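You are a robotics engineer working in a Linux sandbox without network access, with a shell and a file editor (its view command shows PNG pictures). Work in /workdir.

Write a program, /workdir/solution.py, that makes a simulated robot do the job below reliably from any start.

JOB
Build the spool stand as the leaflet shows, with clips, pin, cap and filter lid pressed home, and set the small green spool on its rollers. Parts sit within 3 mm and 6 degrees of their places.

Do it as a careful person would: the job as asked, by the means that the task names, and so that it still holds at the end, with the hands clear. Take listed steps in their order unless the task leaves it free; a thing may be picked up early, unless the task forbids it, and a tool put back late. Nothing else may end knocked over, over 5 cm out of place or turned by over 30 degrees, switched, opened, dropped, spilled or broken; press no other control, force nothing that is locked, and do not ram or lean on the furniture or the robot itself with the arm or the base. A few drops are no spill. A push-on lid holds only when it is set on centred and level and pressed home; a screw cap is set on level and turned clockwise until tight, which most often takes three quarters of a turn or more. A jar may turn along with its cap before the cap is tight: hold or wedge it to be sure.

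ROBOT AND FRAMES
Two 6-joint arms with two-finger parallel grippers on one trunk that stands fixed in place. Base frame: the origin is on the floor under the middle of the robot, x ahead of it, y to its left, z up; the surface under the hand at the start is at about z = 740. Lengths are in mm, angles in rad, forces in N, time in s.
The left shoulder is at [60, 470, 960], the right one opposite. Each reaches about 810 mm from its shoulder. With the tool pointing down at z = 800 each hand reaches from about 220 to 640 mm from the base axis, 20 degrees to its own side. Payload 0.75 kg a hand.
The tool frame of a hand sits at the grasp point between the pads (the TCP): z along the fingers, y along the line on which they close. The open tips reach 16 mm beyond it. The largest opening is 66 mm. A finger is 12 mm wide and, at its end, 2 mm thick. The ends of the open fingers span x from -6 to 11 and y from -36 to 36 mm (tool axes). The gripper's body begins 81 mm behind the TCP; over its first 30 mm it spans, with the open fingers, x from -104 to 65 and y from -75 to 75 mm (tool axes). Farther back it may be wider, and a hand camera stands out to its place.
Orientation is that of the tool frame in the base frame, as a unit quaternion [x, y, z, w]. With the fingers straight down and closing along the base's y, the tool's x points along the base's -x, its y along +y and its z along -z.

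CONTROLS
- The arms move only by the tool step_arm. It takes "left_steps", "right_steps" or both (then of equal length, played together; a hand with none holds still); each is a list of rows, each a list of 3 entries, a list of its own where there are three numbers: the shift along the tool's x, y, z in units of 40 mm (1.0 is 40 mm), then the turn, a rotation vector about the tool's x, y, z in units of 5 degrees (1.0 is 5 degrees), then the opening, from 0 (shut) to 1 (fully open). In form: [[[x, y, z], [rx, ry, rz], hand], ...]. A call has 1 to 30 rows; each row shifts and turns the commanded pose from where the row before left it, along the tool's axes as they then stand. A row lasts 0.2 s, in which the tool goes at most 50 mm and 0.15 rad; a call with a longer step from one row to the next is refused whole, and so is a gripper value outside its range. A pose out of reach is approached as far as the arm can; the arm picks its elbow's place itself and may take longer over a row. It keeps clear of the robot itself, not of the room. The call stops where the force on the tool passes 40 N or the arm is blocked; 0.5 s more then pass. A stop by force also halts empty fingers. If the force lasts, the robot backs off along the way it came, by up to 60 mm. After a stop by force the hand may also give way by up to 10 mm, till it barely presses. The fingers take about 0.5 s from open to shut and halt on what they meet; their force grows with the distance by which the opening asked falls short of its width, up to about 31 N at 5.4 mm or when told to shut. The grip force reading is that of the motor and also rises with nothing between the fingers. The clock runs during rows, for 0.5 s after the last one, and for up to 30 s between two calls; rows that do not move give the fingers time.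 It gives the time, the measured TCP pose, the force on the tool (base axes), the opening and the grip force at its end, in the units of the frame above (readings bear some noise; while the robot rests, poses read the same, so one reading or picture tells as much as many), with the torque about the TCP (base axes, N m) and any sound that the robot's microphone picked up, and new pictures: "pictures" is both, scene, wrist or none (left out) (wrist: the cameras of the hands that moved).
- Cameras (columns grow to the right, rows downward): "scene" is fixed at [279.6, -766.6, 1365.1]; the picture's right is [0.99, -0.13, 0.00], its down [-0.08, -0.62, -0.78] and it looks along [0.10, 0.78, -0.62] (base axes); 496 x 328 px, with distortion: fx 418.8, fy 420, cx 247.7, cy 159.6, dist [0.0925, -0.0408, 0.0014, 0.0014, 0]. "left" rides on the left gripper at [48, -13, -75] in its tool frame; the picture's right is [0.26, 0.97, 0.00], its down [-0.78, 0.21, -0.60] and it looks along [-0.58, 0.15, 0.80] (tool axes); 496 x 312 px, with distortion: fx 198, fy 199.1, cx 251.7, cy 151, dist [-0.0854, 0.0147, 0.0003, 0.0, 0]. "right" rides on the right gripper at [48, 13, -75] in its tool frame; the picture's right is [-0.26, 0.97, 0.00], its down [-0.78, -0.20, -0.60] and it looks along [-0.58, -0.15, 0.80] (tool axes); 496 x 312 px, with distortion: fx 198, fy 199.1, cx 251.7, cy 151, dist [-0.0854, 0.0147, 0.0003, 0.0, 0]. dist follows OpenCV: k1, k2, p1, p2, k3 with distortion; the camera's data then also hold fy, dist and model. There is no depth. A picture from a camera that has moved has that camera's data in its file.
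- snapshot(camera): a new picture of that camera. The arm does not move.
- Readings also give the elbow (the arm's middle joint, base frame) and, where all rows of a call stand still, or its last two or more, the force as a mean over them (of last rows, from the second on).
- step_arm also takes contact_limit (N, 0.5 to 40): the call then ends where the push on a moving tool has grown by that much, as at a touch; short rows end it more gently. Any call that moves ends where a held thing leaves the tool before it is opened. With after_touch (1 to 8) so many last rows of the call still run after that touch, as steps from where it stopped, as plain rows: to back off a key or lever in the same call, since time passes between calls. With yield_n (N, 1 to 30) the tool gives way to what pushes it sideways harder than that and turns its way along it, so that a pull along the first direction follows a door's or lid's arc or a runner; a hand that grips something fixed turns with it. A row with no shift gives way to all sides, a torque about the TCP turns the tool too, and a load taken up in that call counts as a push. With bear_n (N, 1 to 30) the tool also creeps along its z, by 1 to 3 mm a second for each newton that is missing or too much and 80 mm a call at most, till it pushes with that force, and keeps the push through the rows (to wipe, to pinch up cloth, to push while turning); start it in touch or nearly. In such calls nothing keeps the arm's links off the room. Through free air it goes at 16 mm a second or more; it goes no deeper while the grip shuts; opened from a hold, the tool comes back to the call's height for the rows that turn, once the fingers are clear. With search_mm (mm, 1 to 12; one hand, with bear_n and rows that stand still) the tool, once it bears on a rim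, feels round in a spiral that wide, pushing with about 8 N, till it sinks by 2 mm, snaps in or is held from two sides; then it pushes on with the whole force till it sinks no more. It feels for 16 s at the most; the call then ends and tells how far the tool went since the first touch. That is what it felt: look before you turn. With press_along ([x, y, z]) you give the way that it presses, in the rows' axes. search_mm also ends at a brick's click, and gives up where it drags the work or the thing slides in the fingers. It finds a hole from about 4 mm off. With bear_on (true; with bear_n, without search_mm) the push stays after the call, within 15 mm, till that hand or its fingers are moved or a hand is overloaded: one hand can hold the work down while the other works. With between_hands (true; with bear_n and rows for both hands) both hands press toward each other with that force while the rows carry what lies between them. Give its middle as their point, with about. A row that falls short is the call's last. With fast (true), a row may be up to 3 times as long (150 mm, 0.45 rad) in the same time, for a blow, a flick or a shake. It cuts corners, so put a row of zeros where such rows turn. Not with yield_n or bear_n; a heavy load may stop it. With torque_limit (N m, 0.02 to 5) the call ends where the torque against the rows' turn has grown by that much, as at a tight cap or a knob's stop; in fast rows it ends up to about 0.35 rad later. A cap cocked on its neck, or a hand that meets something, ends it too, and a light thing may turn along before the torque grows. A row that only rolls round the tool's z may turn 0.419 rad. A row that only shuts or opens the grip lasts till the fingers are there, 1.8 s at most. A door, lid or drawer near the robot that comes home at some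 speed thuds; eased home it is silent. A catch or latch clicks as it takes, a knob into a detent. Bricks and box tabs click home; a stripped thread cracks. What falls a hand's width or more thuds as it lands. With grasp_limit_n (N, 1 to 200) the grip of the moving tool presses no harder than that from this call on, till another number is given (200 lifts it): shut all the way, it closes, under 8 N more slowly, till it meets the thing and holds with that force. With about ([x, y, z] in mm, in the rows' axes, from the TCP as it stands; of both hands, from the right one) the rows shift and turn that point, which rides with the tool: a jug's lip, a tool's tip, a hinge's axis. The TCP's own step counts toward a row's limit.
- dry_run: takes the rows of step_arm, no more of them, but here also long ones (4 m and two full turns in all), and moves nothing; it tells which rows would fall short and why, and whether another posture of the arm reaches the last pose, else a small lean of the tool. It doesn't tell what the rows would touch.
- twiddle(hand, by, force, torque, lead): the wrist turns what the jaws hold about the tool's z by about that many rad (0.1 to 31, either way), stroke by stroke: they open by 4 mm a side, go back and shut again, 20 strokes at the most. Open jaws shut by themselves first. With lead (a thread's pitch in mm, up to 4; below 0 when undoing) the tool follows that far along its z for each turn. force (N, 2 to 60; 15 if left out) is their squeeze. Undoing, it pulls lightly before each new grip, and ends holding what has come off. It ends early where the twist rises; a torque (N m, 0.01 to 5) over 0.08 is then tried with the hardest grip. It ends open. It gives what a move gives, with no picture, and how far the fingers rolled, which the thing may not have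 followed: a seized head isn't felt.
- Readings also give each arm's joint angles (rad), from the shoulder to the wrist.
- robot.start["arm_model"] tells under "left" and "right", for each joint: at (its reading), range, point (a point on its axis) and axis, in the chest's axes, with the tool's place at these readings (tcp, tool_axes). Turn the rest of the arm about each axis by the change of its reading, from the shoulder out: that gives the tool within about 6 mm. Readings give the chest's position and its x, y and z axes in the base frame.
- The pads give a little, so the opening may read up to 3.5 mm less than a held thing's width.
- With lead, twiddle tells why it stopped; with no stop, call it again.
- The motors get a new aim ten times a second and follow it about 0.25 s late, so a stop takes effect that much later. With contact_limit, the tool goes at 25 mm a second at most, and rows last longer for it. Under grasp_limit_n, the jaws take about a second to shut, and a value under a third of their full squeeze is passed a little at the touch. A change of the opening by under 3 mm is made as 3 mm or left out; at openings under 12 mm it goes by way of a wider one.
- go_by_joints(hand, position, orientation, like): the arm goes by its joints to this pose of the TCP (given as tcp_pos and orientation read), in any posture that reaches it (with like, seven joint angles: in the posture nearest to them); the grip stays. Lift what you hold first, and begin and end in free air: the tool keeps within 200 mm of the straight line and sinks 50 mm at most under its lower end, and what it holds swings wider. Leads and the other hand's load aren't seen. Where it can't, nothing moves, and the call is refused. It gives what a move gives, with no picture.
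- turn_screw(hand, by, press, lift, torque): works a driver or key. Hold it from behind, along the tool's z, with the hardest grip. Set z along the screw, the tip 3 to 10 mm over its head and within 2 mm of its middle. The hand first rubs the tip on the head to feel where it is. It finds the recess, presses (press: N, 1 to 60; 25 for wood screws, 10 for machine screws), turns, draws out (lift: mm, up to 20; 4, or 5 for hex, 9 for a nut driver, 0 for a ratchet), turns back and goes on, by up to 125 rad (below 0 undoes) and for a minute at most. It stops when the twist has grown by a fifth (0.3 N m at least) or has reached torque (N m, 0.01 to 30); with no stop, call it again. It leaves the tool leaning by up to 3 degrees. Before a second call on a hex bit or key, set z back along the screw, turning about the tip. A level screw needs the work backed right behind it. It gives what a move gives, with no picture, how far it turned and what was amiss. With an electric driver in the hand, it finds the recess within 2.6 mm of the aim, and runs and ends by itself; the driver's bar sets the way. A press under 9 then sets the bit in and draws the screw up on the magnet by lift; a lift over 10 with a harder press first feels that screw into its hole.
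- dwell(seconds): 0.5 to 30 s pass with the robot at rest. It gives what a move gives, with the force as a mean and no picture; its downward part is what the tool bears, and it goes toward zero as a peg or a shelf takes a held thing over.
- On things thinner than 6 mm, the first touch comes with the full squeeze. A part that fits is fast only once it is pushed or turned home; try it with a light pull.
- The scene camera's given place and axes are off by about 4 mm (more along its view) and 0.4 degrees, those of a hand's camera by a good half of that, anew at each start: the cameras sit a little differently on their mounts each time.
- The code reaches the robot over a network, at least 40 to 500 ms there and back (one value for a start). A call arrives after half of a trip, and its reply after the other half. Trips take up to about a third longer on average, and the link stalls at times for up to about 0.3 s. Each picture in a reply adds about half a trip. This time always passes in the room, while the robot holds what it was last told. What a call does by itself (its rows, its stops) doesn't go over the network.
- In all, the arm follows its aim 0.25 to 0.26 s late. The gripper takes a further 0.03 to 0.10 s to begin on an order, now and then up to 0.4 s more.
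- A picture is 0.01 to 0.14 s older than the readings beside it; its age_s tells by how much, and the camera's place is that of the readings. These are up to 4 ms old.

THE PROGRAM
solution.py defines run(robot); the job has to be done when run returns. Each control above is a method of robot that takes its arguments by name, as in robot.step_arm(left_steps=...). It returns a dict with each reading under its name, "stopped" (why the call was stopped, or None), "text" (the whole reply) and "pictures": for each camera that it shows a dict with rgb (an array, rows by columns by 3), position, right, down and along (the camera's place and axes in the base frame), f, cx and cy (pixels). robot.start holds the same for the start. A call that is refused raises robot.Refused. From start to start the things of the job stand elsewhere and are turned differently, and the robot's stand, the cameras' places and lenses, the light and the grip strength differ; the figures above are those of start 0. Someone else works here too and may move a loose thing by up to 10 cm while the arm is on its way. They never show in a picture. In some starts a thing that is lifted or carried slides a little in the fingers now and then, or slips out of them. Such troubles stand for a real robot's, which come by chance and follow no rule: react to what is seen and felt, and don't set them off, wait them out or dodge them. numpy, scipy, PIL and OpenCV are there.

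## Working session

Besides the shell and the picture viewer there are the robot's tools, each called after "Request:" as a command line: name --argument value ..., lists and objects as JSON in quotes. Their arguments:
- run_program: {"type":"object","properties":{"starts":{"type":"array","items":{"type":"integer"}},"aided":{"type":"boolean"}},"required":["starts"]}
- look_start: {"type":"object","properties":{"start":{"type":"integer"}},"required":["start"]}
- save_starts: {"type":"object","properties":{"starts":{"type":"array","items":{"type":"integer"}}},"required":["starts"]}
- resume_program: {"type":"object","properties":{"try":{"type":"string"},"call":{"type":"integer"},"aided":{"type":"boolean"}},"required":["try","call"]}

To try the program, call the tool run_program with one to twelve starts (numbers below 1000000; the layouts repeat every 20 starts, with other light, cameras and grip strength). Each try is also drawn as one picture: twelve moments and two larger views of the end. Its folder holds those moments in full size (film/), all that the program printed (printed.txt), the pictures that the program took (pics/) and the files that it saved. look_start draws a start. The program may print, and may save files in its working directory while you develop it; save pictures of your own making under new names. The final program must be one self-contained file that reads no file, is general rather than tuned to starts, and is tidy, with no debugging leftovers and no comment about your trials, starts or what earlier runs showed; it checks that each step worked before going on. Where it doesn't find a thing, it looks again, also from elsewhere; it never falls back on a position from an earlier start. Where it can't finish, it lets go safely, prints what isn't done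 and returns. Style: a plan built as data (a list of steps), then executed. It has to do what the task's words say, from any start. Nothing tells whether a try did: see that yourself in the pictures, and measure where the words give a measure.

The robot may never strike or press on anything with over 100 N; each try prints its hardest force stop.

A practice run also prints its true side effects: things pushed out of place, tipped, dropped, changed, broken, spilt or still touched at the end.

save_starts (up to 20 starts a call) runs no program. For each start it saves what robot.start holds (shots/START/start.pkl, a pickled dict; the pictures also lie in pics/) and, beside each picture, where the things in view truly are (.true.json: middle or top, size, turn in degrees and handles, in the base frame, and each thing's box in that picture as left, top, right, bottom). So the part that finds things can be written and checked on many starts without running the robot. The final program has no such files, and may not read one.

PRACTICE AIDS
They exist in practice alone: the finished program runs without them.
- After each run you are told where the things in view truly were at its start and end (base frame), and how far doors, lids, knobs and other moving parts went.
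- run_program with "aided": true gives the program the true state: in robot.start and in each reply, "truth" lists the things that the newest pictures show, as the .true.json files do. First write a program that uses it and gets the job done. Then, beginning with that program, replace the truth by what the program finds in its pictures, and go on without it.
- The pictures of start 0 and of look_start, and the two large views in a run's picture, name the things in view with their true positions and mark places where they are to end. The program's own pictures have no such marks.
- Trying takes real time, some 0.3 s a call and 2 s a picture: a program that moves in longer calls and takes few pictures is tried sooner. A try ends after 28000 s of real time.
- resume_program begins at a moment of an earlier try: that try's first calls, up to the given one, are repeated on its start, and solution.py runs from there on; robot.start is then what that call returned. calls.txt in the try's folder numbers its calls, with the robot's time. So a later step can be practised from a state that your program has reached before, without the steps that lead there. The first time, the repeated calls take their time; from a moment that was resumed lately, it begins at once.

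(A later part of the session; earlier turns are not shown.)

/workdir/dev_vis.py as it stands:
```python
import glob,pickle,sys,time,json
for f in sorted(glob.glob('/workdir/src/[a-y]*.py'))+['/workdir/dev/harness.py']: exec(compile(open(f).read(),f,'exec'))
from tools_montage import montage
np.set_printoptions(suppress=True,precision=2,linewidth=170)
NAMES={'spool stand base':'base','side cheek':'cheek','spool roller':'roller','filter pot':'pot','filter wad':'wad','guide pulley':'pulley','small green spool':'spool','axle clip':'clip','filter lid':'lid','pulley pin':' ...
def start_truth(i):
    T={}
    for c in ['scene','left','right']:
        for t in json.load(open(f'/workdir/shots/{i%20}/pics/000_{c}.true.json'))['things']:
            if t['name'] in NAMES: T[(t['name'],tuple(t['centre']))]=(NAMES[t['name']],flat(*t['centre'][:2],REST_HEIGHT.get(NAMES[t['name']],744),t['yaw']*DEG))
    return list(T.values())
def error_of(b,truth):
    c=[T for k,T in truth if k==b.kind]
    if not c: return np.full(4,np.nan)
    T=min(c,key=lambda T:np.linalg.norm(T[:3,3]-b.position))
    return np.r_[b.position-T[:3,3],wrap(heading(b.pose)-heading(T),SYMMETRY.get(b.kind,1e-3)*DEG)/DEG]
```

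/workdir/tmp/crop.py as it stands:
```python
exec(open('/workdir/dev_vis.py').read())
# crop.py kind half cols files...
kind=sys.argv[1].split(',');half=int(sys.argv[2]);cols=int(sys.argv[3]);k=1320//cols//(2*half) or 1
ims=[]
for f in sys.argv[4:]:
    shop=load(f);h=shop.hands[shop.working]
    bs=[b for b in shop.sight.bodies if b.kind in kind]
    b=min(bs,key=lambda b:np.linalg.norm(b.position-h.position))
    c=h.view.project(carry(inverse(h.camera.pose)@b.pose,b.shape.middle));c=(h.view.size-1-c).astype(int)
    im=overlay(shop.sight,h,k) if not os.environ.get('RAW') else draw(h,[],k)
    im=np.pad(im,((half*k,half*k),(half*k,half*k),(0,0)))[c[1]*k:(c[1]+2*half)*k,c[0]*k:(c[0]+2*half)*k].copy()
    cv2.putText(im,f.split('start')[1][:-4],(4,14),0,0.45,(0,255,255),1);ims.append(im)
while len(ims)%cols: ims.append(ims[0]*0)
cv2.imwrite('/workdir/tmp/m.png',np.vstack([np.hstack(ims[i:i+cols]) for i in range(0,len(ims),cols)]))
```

```bash
cd /workdir; python3 tmp/sum.py 029
```

```text
## 029_start22
   16 things
   33:cheek(l3,0/0).tt.t.ttt.t.t.t.tt.t.ttt.t.t.t.t.t.t.t.t.t.tt.t.t.t.ttt 123:cheek(l8,10/10).tt 136:roller(l2,0/0).tttt 150:roller(l5,0/0).tttt 167:clip(r21,0/0).ttttttt.tttttppp 200:clip(r21,0/0).ttppp 218:clip(r23,0/0).tt.tt.ttppppp.tttttpppp 256:clip(r22,0/0).tttpppppppppppp 284:filter(r18,0/0).t.tt 302:wad(r64,0/0).t.ttt 318:lid(r11,0/0).tppp 335:pin(r5,0/0).tttppp 351:pulley(r46,0/0).t.tttt 368:cap(r18,0/0).t.ttppp 388:spool(l3,0/0) 
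   !396 base unseen 0.00
  ?0.?0tt 
   !The spool stand is built and the spool is on its rollers.
  
## 029_start25
   16 things
   36:cheek(l3,0/0).ttt.tt.tt.ttt 66:cheek(l8,10/10).tt 80:roller(l2,0/0).tttt 97:roller(l8,5/5).tttt 111:clip(r21,0/0).tpppppp 132:clip(r45,20/20).tppp 146:clip(r21,0/0).ttppp 164:clip(r63,35/35).tppp 178:filter(r32,10/10).tt 193:wad(r72,15/15).<-1,4,5>ttt 207:lid(r18,15/15).tppp 223:pin(r23,20/20).t.tttttpppppp.<-4,-5,-3>pppp 257:pulley(r68,15/15).ttt 272:cap(r35,15/15).ttppp 289:spool(l3,0/0).t 
   !The spool stand is built and the spool is on its rollers.
  
## 029_start28
   16 things
   47:cheek(l3,0/0).ttt 63:cheek(l9,0/0).t.tt 80:roller(l3,0/0).tttt 97:roller(l9,0/5).ttttt 113:clip(r22,0/0).ttttt?10tppp 135:clip(r63,10/10*).ttppp 151:clip(r22,0/0).t.ttppp 170:clip(r65,10/10*).tttpppptpppptppppp.ttpppp 209:filter(r22,0/0).tt 222:wad(r67,5/5).<-0,4,3>ttt 238:lid(r13,5/5).tppp 252:pin(r10,5/5).ttpp 266:pulley(r55,5/5).t.ttt 282:cap(r26,5/5).tpppp 299:spool(l4,0/0) 
   !307 base unseen 0.00
  ?0.?0t 
   !The spool stand is built and the spool is on its rollers.
  
## 029_start29
   16 things
   31:cheek(l5,0/0).tt 45:cheek(l8,0/0).?0t 59:roller(l2,0/0).tttt 74:roller(l7,0/5).tttt 89:clip(r21,0/0).tpppp 106:clip(r21,0/0).ttttpppp 126:clip(r21,0/0).ttppp 142:clip(r25,0/0).t.ttpppptppppp 169:filter(r20,0/0).t.ttt 188:wad(r65,0/0).tt 203:lid(r12,0/0).tppppp?0.<-5,-18,-3>t.<-5,-18,-3>tpppppp.<-5,-18,-2>tpppppp.<-5,-20,7>.<-5,-20,7>tpppppp.<-6,-20,7>t 
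   !250 try 6 [2.0 0.1 4.2 | -0.1 -0.3 -0.1] [-2.6 -2.2  0.2] stopped in row 5 (right hand): the force on the tool passed its limit at 40 N (the readings are from after the stop); the commanded pose is no
  pppppp.<-6,-21,9>tpppppp.<-6,-21,8>tpppppp.<-6,-21,7>tpppppp.<-5,-22,4>tpppppp 
   !292 press 32 [-0.3 -1.3 5.2 | 0.0 -0.3 -0.1] [-4.1 -3.8  0.7] stopped in row 3 (right hand): the force on the tool passed its limit at 41 N (the readings are from after the stop); the commanded pose i
  .<-5,-22,4>tpppppp.<-5,-22,3>tpppppp.<-5,-22,3>tpppppp.<-5,-23,4>tpppppp.<-5,-23,4>tpppppp.<-5,-23,3>tpppppp.<-5,-23,3>t 
   !349 try 6 [-2.1 2.5 24.9 | -0.2 -0.1 0.1] [-3.7 -4.1  2.2] stopped in row 6 (right hand): the force on the tool passed its limit at 40 N (the readings are from after the stop); the commanded pose is n
  .<-5,-23,3>tpppppp.<-5,-23,3>tpppppp.<-5,-23,3>tpppppp.<-5,-23,-4>tppppp 
   !384 press 26 [1.7 -0.4 5.3 | 0.3 -0.3 0.1] [-5.8 -7.2  0.7] stopped in row 3 (right hand): the force on the tool passed its limit at 40 N (the readings are from after the stop); the commanded pose is 
  p.<-5,-23,-3>tpppppp 
   !394 press 32 [0.7 1.1 5.2 | 0.0 0.0 -0.1] [-6.5 -6.8  1. ] stopped in row 3 (right hand): the force on the tool passed its limit at 41 N (the readings are from after the stop); the commanded pose is n
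  .<-5,-23,-3>tpppppp 
   !403 press 32 [2.1 1.2 5.0 | 0.4 -0.5 -0.3] [-5.2 -5.4  1. ] stopped in row 2 (right hand): the force on the tool passed its limit at 40 N (the readings are from after the stop); the commanded pose is 
  .<-5,-24,-5>tpppppp 
   !412 press 32 [2.1 0.9 5.2 | 0.7 -0.8 0.2] [-7.4 -7.2  0.2] stopped in row 3 (right hand): the force on the tool passed its limit at 40 N (the readings are from after the stop); the commanded pose is n
   !lid on the pot, attempt 1: the part does not go home
   420:lid(r11,0/0).<-5,4,4>tpp 438:pin(r11,5/5) 
   !pin in its hole, attempt 1: the part is not as it was
   439:pin(r11,5/5).t.t.ttt.t.<4,-1,8>ttttttpppppp.<-16,7,4>.<-18,12,0>tpppppptpppppptpppppp.<-18,11,-0>tpppppptpppppptpppppp.<-19,5,-2>ttpppppptpppppptpppppp.<-19,5,-2>ttpppppptpppppptpppppp.<-19,5,-1>tpppppptpppppptpppppp.<-19,5,-1>ttpppppptpppppptpppppp 
   !pin in its hole, attempt 2: the part does not go home
   633:pin(r11,5/5)A 
   !pin in its hole, attempt 3: the part is not in the fingers
   640:pin(r11,5/5)AS 
   !pin in its hole, attempt 4: the part is not in the fingers
   647:pin(r11,5/5)AS 
   !pin in its hole, attempt 5: the part is not in the fingers
   657:pin(r11,5/5)AS 
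   !pin in its hole, attempt 6: the part is not in the fingers
   !Giving up: the part is not in the fingers. Not done: pin in its hole, pulley on the pin, cap on the pin, spool on the rollers.
  
## 029_start30
   16 things
   32:cheek(l3,0/0).tt 45:cheek(l8,0/0).t 59:roller(l2,0/0).t.tttt 79:roller(l7,0/0).ttt 92:clip(r22,0/0).ttpppp 109:clip(r23,0/0).ttpp 123:clip(r22,0/0).tpppp 139:clip(r35,10/10).tttppp 156:filter(r20,0/0).tt 169:wad(r66,0/0).tt 181:lid(r13,0/0).tppppp.tpp 204:pin(r11,5/5).tt.t.tttpppp 229:pulley(r55,5/5).t.t.ttt 251:cap(r26,5/5).<-1,4,6>tpp 265:spool(l3,0/0) 
   !274 base unseen 0.00
  ?0.?0t 
   !The spool stand is built and the spool is on its rollers.
  
## 029_start31
   16 things
   44:cheek(l3,0/0).t.tt 62:cheek(l8,10/10).t 75:roller(l2,0/0).tttt 89:roller(l6,0/0).tttt 105:clip(r22,0/0).tppp 121:clip(r71,15/15*).tpppptpppptpppp 148:clip(r22,0/0).tppp 163:clip(r78,15/15*).tttpppp 182:filter(r32,10/10).tt 195:wad(r72,10/10)S.<-4,6,4>ttt 208:lid(r19,15/15).tppppp.tppp 230:pin(r21,15/15).t.t.t.<4,-2,13>.<4,-2,12>t.<4,-2,12>ttppp 258:pulley(r75,20/20).t.ttt 277:cap(r37,15/15).<-1,-0,7>ttppppp 295:spool(l3,0/0).?0t.?0.?0t 
   !The spool stand is built and the spool is on its rollers.
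  
```

```bash
cd /workdir && awk '/^ 33 == cheek/{f=1} /^123/{exit} f{print}' runs/029_start22/printed.txt | grep -v "seat" | cut -c1-110 | head -44;  awk '/^203 == lid/{f=1} f{print; n++} n>32{exit}' runs/029_start29/printed.txt | cut -c1-150; python3 tmp/crop.py lid 100 3 $(ls runs/029_start29/*lid_{load,seat}.pkl | sort | head -9)
```

```text
 33 == cheek in its slot left price 3 lean 0/0
 34 hover True 0.96 [0.2 0.2 -0.1 | 0.0 -0.0 -0.1]
 35 around True 0.81 [-0.5 -1.5 0.7 | 0.0 0.2 -0.9]
 38 shut 6.6 27.3 True 0.86 [0.2 0.3 -0.1 | 0.1 1.9 -0.2]
 40 load 0.95 [0.8 0.4 -0.1 | -0.1 0.4 0.3]
 42 try 15 [2.9 -1.8 16.5 | -1.8 -4.6 0.2] [-2.1  6.8  3.2] 
 43 try 15 [3.9 -2.3 16.4 | -1.9 -4.9 0.1] [ 1.  -1.7  6.5] 
 44 load 0.95 [0.9 0.6 -0.0 | -0.2 0.6 0.7]
 46 try 15 [2.2 -3.4 17.9 | -2.2 -5.0 -0.2] [ 2.7 -1.6  2.6] 
 47 load 0.95 [0.9 0.6 0.0 | -0.3 0.7 0.7]
 49 try 15 [4.0 -1.7 16.5 | -1.7 -4.8 0.1] [-0.8  3.4  3.9] 
 50 try 15 [5.4 -1.8 11.1 | -1.6 -5.1 0.1] [-4.8 13.   1.4] 
 52 try 10 [1.3 -2.6 12.9 | -0.6 -0.1 0.2] [-1.6  2.3  6.6] 
 53 load 0.95 [1.1 0.7 0.1 | -0.2 0.9 0.6]
 55 try 15 [3.0 -3.5 17.3 | -2.0 -5.1 0.0] [ 0.6 -0.3  1.9] 
 56 load 0.97 [1.2 0.7 0.1 | -0.3 1.1 0.5]
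 58 try 15 [3.3 -5.2 17.2 | -1.8 -5.1 -0.1] [1.3 0.1 4.7] 
 59 load 0.82 [1.3 0.6 0.1 | -0.2 1.2 0.4]
 61 try 15 [3.3 -3.6 18.4 | -2.3 -5.0 0.1] [ 1.8 -2.4  3.3] 
 62 load 0.96 [1.4 0.6 0.1 | -0.1 1.3 0.3]
 64 try 15 [4.9 -1.6 16.5 | -1.9 -5.0 0.3] [ 1.1 -0.8  2.9] 
 65 try 15 [4.8 -2.8 16.1 | -2.0 -5.0 -0.1] [-5.  15.6  4.6] 
 66 load 0.95 [1.4 0.6 0.1 | -0.2 1.4 0.7]
 68 try 15 [5.7 -3.9 17.3 | -2.1 -5.1 0.0] [ 0.9 -1.1  3.6] 
 69 load 0.95 [1.5 0.7 0.1 | -0.3 1.4 0.7]
 71 try 15 [2.6 -1.8 16.5 | -1.8 -4.9 -0.0] [-2.8  7.8  2.6] 
 72 try 15 [5.2 -1.3 13.6 | -1.8 -5.1 -0.0] [-2.1  1.   2.2] 
 74 try 10 [0.8 -2.3 12.9 | -0.7 -0.3 -0.2] [-2.7  1.9  4.9] 
 75 load 0.83 [1.6 0.6 0.1 | -0.2 1.7 0.4]
 77 try 15 [3.0 -4.7 17.1 | -1.8 -4.8 -0.0] [ 0.9 -2.9  5.9] 
 78 load 0.96 [1.7 0.7 0.2 | -0.2 1.8 0.5]
 80 try 15 [2.3 -4.3 18.9 | -2.3 -5.0 0.0] [ 1.8 -1.6  3.3] 
 81 load 0.97 [1.8 0.6 0.2 | -0.2 2.0 0.4]
 83 try 15 [4.2 -2.8 17.2 | -2.0 -5.2 0.2] [ 1.4 -2.2  6.1] 
 84 load 0.97 [1.9 0.6 0.2 | -0.1 2.0 0.4]
 86 try 15 [7.6 -8.7 20.1 | -2.8 -5.4 -0.0] [-1.7  6.2  1.1] 
 87 load 0.85 [1.9 0.5 0.2 | -0.1 2.1 0.3]
 89 try 15 [4.6 -1.1 17.6 | -2.1 -5.0 0.1] [ 0.8 -2.2  2.8] 
 90 load 0.99 [1.9 0.6 0.2 | -0.1 2.1 0.4]
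 92 try 15 [3.1 -3.1 17.2 | -2.0 -5.0 0.2] [0.8 0.4 4.7] 
 93 load 0.97 [2.0 0.5 0.2 | -0.1 2.2 0.3]
 95 try 15 [6.9 -4.6 17.7 | -2.0 -5.0 0.1] [-4.4 12.4  1.3] 
 96 load 0.97 [2.0 0.6 0.2 | -0.1 2.2 0.4]
 98 try 15 [1.1 -3.9 19.2 | -1.9 -5.3 -0.2] [ 1.6 -2.1  3.4] 
203 == lid on the pot right price 12 lean 0/0
204 hover True 0.87 [-0.0 0.1 -0.0 | 0.0 0.0 -2.0]
205 around True 0.87 [0.6 2.3 0.0 | 0.3 -0.2 -0.4]
207 shut 35.2 25.4 True 0.77 [-0.3 0.1 0.6 | -0.2 -0.6 0.3]
209 seat 1.00 [-1.3 1.7 35.1 | -0.2 0.7 -0.1]
209 load 0.73 [0.0 0.0 -0.4 | 0.4 -0.8 -0.4]
210 seat 1.00 [0.0 -2.4 10.9 | -0.2 0.3 -0.1]
211 try 6 [0.7 -1.0 5.0 | 0.2 -0.2 -0.1] [7.  7.8 8.7] 
212 press 2 [1.4 0.0 4.6 | 0.6 -0.5 -0.1] [ 4.4  3.2 10.4] 
213 press 8 [1.9 0.3 3.4 | 0.8 -0.7 -0.2] [ 9.4  9.5 13.8] 
214 press 14 [1.3 -0.2 1.6 | 0.8 -0.8 -0.2] [ 8.4  6.1 16. ] 
215 press 20 [-4.5 -4.7 -17.1 | -0.9 0.7 -0.0] [ 9.6 11.7 10.3] 
216 press 26 [-4.8 -4.7 -17.2 | -0.8 0.8 -0.0] [7.8 9.3 4.5] 
217 seat 0.00 [-2.1 -2.4 34.9 | 0.0 -0.0 0.1]
217 load 0.83 [-4.8 -0.0 -17.8 | 0.3 -3.4 -1.0]
218 seat 1.00 [0.4 -0.1 19.0 | 0.3 -0.3 0.1]
219 try 6 [4.5 4.5 9.4 | 1.5 -1.6 -0.0] [2.2 3.2 4.4] 
220 seat 1.00 [-5.4 -6.5 30.0 | -1.4 1.2 -0.0]
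220 load 0.72 [-4.9 0.0 -17.6 | 0.2 -3.3 -2.3]
221 seat 1.00 [5.0 4.5 19.8 | 1.2 -1.2 0.1]
222 try 6 [-0.0 0.4 4.3 | 0.2 -0.4 -0.2] [5.  4.6 8. ] 
223 press 2 [0.7 1.5 4.3 | 0.2 -0.4 -0.2] [-13.2 -14.6   7.3] 
224 press 8 [-0.6 0.2 -0.3 | 0.3 -0.3 -0.3] [ 9.8  9.8 12.4] 
225 press 14 [-0.4 0.3 -0.3 | 0.1 -0.0 -0.2] [ -9.7 -11.8  14.9] 
226 press 20 [-0.3 0.5 -0.3 | -0.1 0.1 0.1] [-11.4 -12.1  21. ] 
227 press 26 [-0.6 0.1 -0.3 | 0.4 -0.3 -0.0] [10.2 11.  17.2] 
228 press 32 [-0.4 0.2 -0.3 | -0.1 0.1 -0.0] [-13.1 -14.6  30. ] 
229 seat 1.00 [-1.8 -2.1 35.8 | -0.4 0.3 -0.0]
229 load 0.82 [-5.2 -0.1 -17.9 | -0.5 -1.6 -0.1]
230 seat 1.00 [-3.1 -0.1 11.4 | -0.1 0.2 -0.1]
231 try 6 [1.0 3.3 4.7 | 0.4 -0.6 0.1] [-13.6 -15.3   4.2] 
232 press 2 [1.3 2.8 4.2 | 0.4 -0.7 0.1] [-2.7 -4.  10.8] 
233 press 8 [0.4 1.7 0.0 | 0.1 -0.2 -0.1] [ 7.3  8.  11.1] 
```

View /workdir/tmp/m.png

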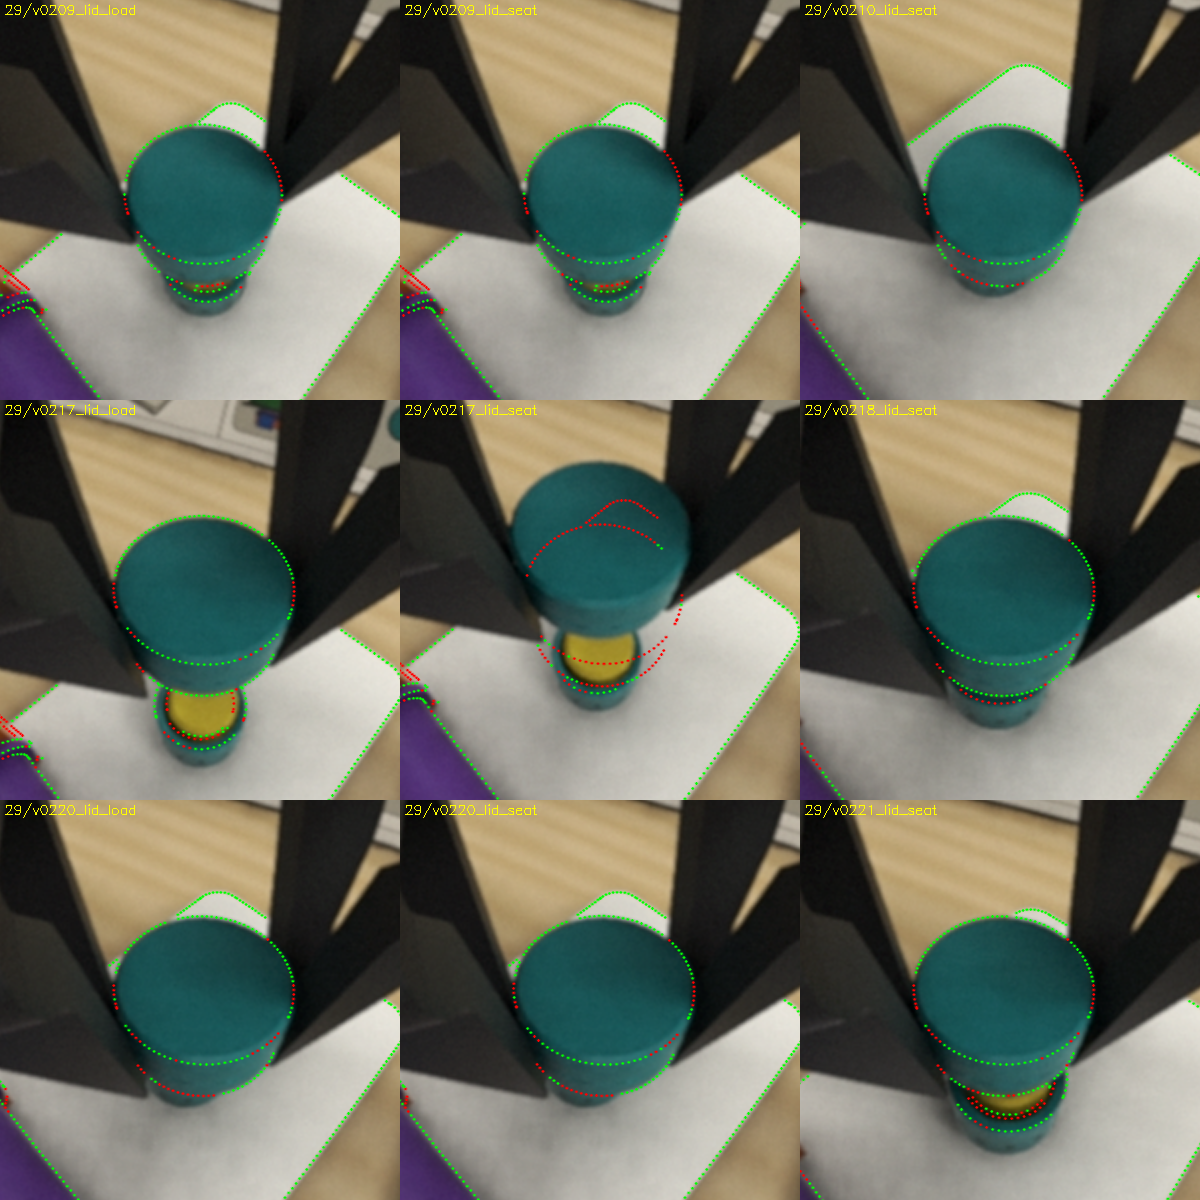

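```bash
cd /workdir && wc -l src/* && cat build.sh && cat src/a_head.py src/k_plan.py src/z_main.py
```

```text
   79 src/a_head.py
   33 src/b_colour.py
  162 src/c_solid.py
   50 src/d_shapes.py
  219 src/e_view.py
   54 src/f_arm.py
  116 src/g_belief.py
  169 src/h_hand.py
  233 src/i_sight.py
   62 src/j_ground.py
  101 src/k_plan.py
  260 src/l_shop.py
  264 src/m_fit.py
   42 src/z_main.py
 1844 total
#!/bin/bash
# build.sh [experiment.py | final]
cd /workdir
if [ "$1" = final ]; then cat src/[a-z]*.py | grep -v '# dev$' > solution.py
else cat src/[a-y]*.py dev/harness.py src/z_main.py $1 > solution.py; fi
python3 -c "import ast;ast.parse(open('solution.py').read())" && wc -l solution.py
"""Builds the spool stand with two arms, guided by the hand cameras.

Lengths are in mm, angles in rad unless a name says degrees; poses are 4x4 matrices.
"""
from contextlib import suppress
from dataclasses import dataclass

import cv2
import numpy as np
from scipy import ndimage, sparse
from scipy.sparse.csgraph import dijkstra
from scipy.spatial import ConvexHull
from scipy.spatial.transform import Rotation

# ---------------------------------------------------------------- poses

DEG = np.pi / 180
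X, Y, Z = np.eye(3)


def pose(position=(0, 0, 0), turn=(0, 0, 0)):
    """A pose from a position and a rotation vector or matrix."""
    turn = np.asarray(turn, float)
    T = np.eye(4)
    T[:3, :3] = turn if turn.ndim == 2 else cv2.Rodrigues(turn)[0]
    T[:3, 3] = position
    return T


def shift(x=0.0, y=0.0, z=0.0):
    return pose((x, y, z))


def spin(axis, angle):
    return pose(turn=np.asarray(axis, float) * angle)


def inverse(T):
    return pose(-T[:3, :3].T @ T[:3, 3], T[:3, :3].T)


def carry(T, points):
    return np.asarray(points, float) @ T[:3, :3].T + T[:3, 3]


def rotvec(T):
    return Rotation.from_matrix(T[:3, :3]).as_rotvec()


def gap(A, B):
    """Shift and turn, in the outer axes, that take pose A to pose B."""
    return np.r_[B[:3, 3] - A[:3, 3], rotvec(B[:3, :3] @ A[:3, :3].T)]


def nudge(T, step):
    """Pose T shifted and turned about its own origin, in the outer axes."""
    return pose(T[:3, 3] + step[:3], pose(turn=step[3:])[:3, :3] @ T[:3, :3])


def heading(T):
    return np.arctan2(T[1, 0], T[0, 0])


def flat(x, y, z, yaw=0.0):
    return pose((x, y, z), Z * yaw)


def wrap(angle, period=2 * np.pi):
    return (angle + period / 2) % period - period / 2


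def skew(v):
    return np.cross(np.eye(3), v)


def unit(v):
    return v / np.maximum(np.linalg.norm(v, axis=-1, keepdims=True), 1e-12)


# ---------------------------------------------------------------- the plan

TIPS = np.array([5.4, 0.0, 15.3])


def hold(point, yaw, lean=0.0):
    """The tool's pose with the middle of its finger tips at a point."""
    return shift(*point) @ downward(yaw, lean) @ shift(*-TIPS)


@dataclass
class Grip:
    """A way to hold a part: its width there, how high the finger tips stay, and the tool's yaws in degrees."""
    width: float
    tips: float
    yaws: tuple = range(0, 360, 20)
    shifts: tuple = (0,)
    price: float = 0.0

    @property
    def opening(self):
        return min(self.width + 22, FULL_OPENING)

    def fills(self, hand):
        return not hand.lost and 0.65 * self.width - 1 < hand.opening < self.width + 2.5

    def holds(self):
        """Poses of the tool in the part's frame, each with a price."""
        return [(hold((x, 0, self.tips), yaw * DEG, lean * DEG), self.price + 0.5 * abs(lean) + 0.3 * abs(x))
                for yaw in self.yaws for lean in range(-10, 41, 5) for x in self.shifts]


@dataclass
class Part:
    """A kind of part, the side on which it is laid out, and how it may be held and be rolled in its seat."""
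    kind: str
    side: str
    grips: list
    rolls: tuple = (0,)
    stored_as: str = None

    @property
    def kinds(self):
        return self.kind, self.stored_as

    def seats(self, place):
        """The equivalent poses of the part in its place on the base, each with a price."""
        return [(flat(*place, yaw * DEG) @ spin(Y, roll * DEG), 0.4 * abs(roll))
                for yaw in range(0, 360, SYMMETRY.get(self.kind, 20)) for roll in self.rolls]


CHEEK = Part("cheek", "left", [Grip(7.6, 33, (0, 180), (0, -12, 12))])
ROLLER = Part("roller", "left", [Grip(22, -6, (90, 270))], rolls=range(-30, 31, 5))
CLIP = Part("clip", "right", [Grip(14, 13.5, (0, 180)), Grip(17.6, 15, (90, 270), price=12)])
POT = Part("pot", "right", [Grip(30, 20)])
WAD = Part("wad", "right", [Grip(22, 21)])
LID = Part("lid", "right", [Grip(36, 5)])
PIN = Part("pin", "right", [Grip(8, 23)], stored_as="holder")
PULLEY = Part("pulley", "right", [Grip(32, 2.5)])
CAP = Part("cap", "right", [Grip(16, 4.5)])
SPOOL = Part("spool", "left", [Grip(45, 30, (0, 180))], rolls=range(-45, 46, 15))


@dataclass
class Step:
    """One part and its place on the base, with heights above that place.

    At its mouth it first meets its seat; from tight on it takes a press of some newtons; at fall it is let go.
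    A part with a slant (degrees) goes in one corner first.
    """
    name: str
    part: Part
    place: tuple
    mouth: float
    tight: float = 0.0
    press: float = 0.0
    fall: float = 0.0
    slant: float = 0.0
    rides_on: str = None


PLAN = [
    *[Step("cheek in its slot", CHEEK, (CRADLE_X, y, -14), 18.3, slant=5) for y in both(SLOT_Y)],
    *[Step("roller in its notches", ROLLER, (CRADLE_X + x, 0, 20.7), 31) for x in both(NOTCH_X)],
    *[Step("clip over an axle", CLIP, (CRADLE_X + x, y, 26), 12, tight=3, press=20, rides_on="cheek")
      for x in both(NOTCH_X) for y in both(SLOT_Y)],
    Step("filter pot in its hole", POT, (POT_X, 0, -14), 14),
    Step("wad in the pot", WAD, (POT_X, 0, -10), 30, fall=12),
    Step("lid on the pot", LID, (POT_X, 0, 14), 6, tight=4, press=26),
    Step("pin in its hole", PIN, (PIN_X, 0, -14), 14, tight=6, press=32),
    Step("pulley on the pin", PULLEY, (PIN_X, 0, 0), 26),
    Step("cap on the pin", CAP, (PIN_X, 0, 15.5), 10, tight=5, press=26),
    Step("spool on the rollers", SPOOL, (CRADLE_X, 0, 92.2), 6),
]

# Where a hand looks: x and y (toward its own side), the camera's height, and its swing in degrees.
SURVEY = [(420, 0, 300, 0), (420, 0, 220, 40), (400, 0, 200, -35),
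          (430, 300, 260, 0), (460, 300, 250, 40), (430, 300, 240, -40)]
SEARCH = [(x, y, 230, swing) for swing in (15, -35) for x in (340, 490) for y in (0, 150, 300, 450)]


# ---------------------------------------------------------------- the job

ATTEMPTS = 6


def carry_out(shop, step, needed):
    """Does one step of the plan, in several attempts if need be."""
    part, near = step.part, np.array([400.0, 0.6 * shoulder(step.part.side)[1]])
    for attempt in range(1, ATTEMPTS + 1):
        fitting = Fitting(shop, step)
        try:
            shop.find_base(part.side)
            shop.search(part.side, near, lambda: len(shop.loose(*part.kinds)) >= needed)
            if not shop.loose(*part.kinds):
                raise Trouble("the part is nowhere to be seen")
            return fitting.run(shop.loose(*part.kinds)[:needed])
        except Trouble as trouble:
            print(f"{step.name}, attempt {attempt}: {trouble}")
            if fitting.body is None or attempt == ATTEMPTS:
                raise
            near = fitting.body.position[:2]


def run(robot):
    robot = Tap(robot)  # dev
    shop, undone = Shop(robot), list(PLAN)
    try:
        for side in ("right", "left"):
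            shop.look_around(side, SURVEY)
        log(' '.join('%s%s' % (b.kind, b.position[:2]) for b in shop.sight.bodies))  # dev
        shop.position_base()
        while undone:
            dump(shop, 'ck%03d.pkl' % robot.calls)  # dev
            carry_out(shop, undone[0], sum(step.part is undone[0].part for step in undone))
            undone.pop(0)
    except (Trouble, robot.Refused) as trouble:
        print(f"Giving up: {trouble}. Not done: {', '.join(step.name for step in undone)}.")
    else:
        print("The spool stand is built and the spool is on its rollers.")
    for hand in shop.hands.values():
        shop.park(hand)
    finish(shop)  # dev
```

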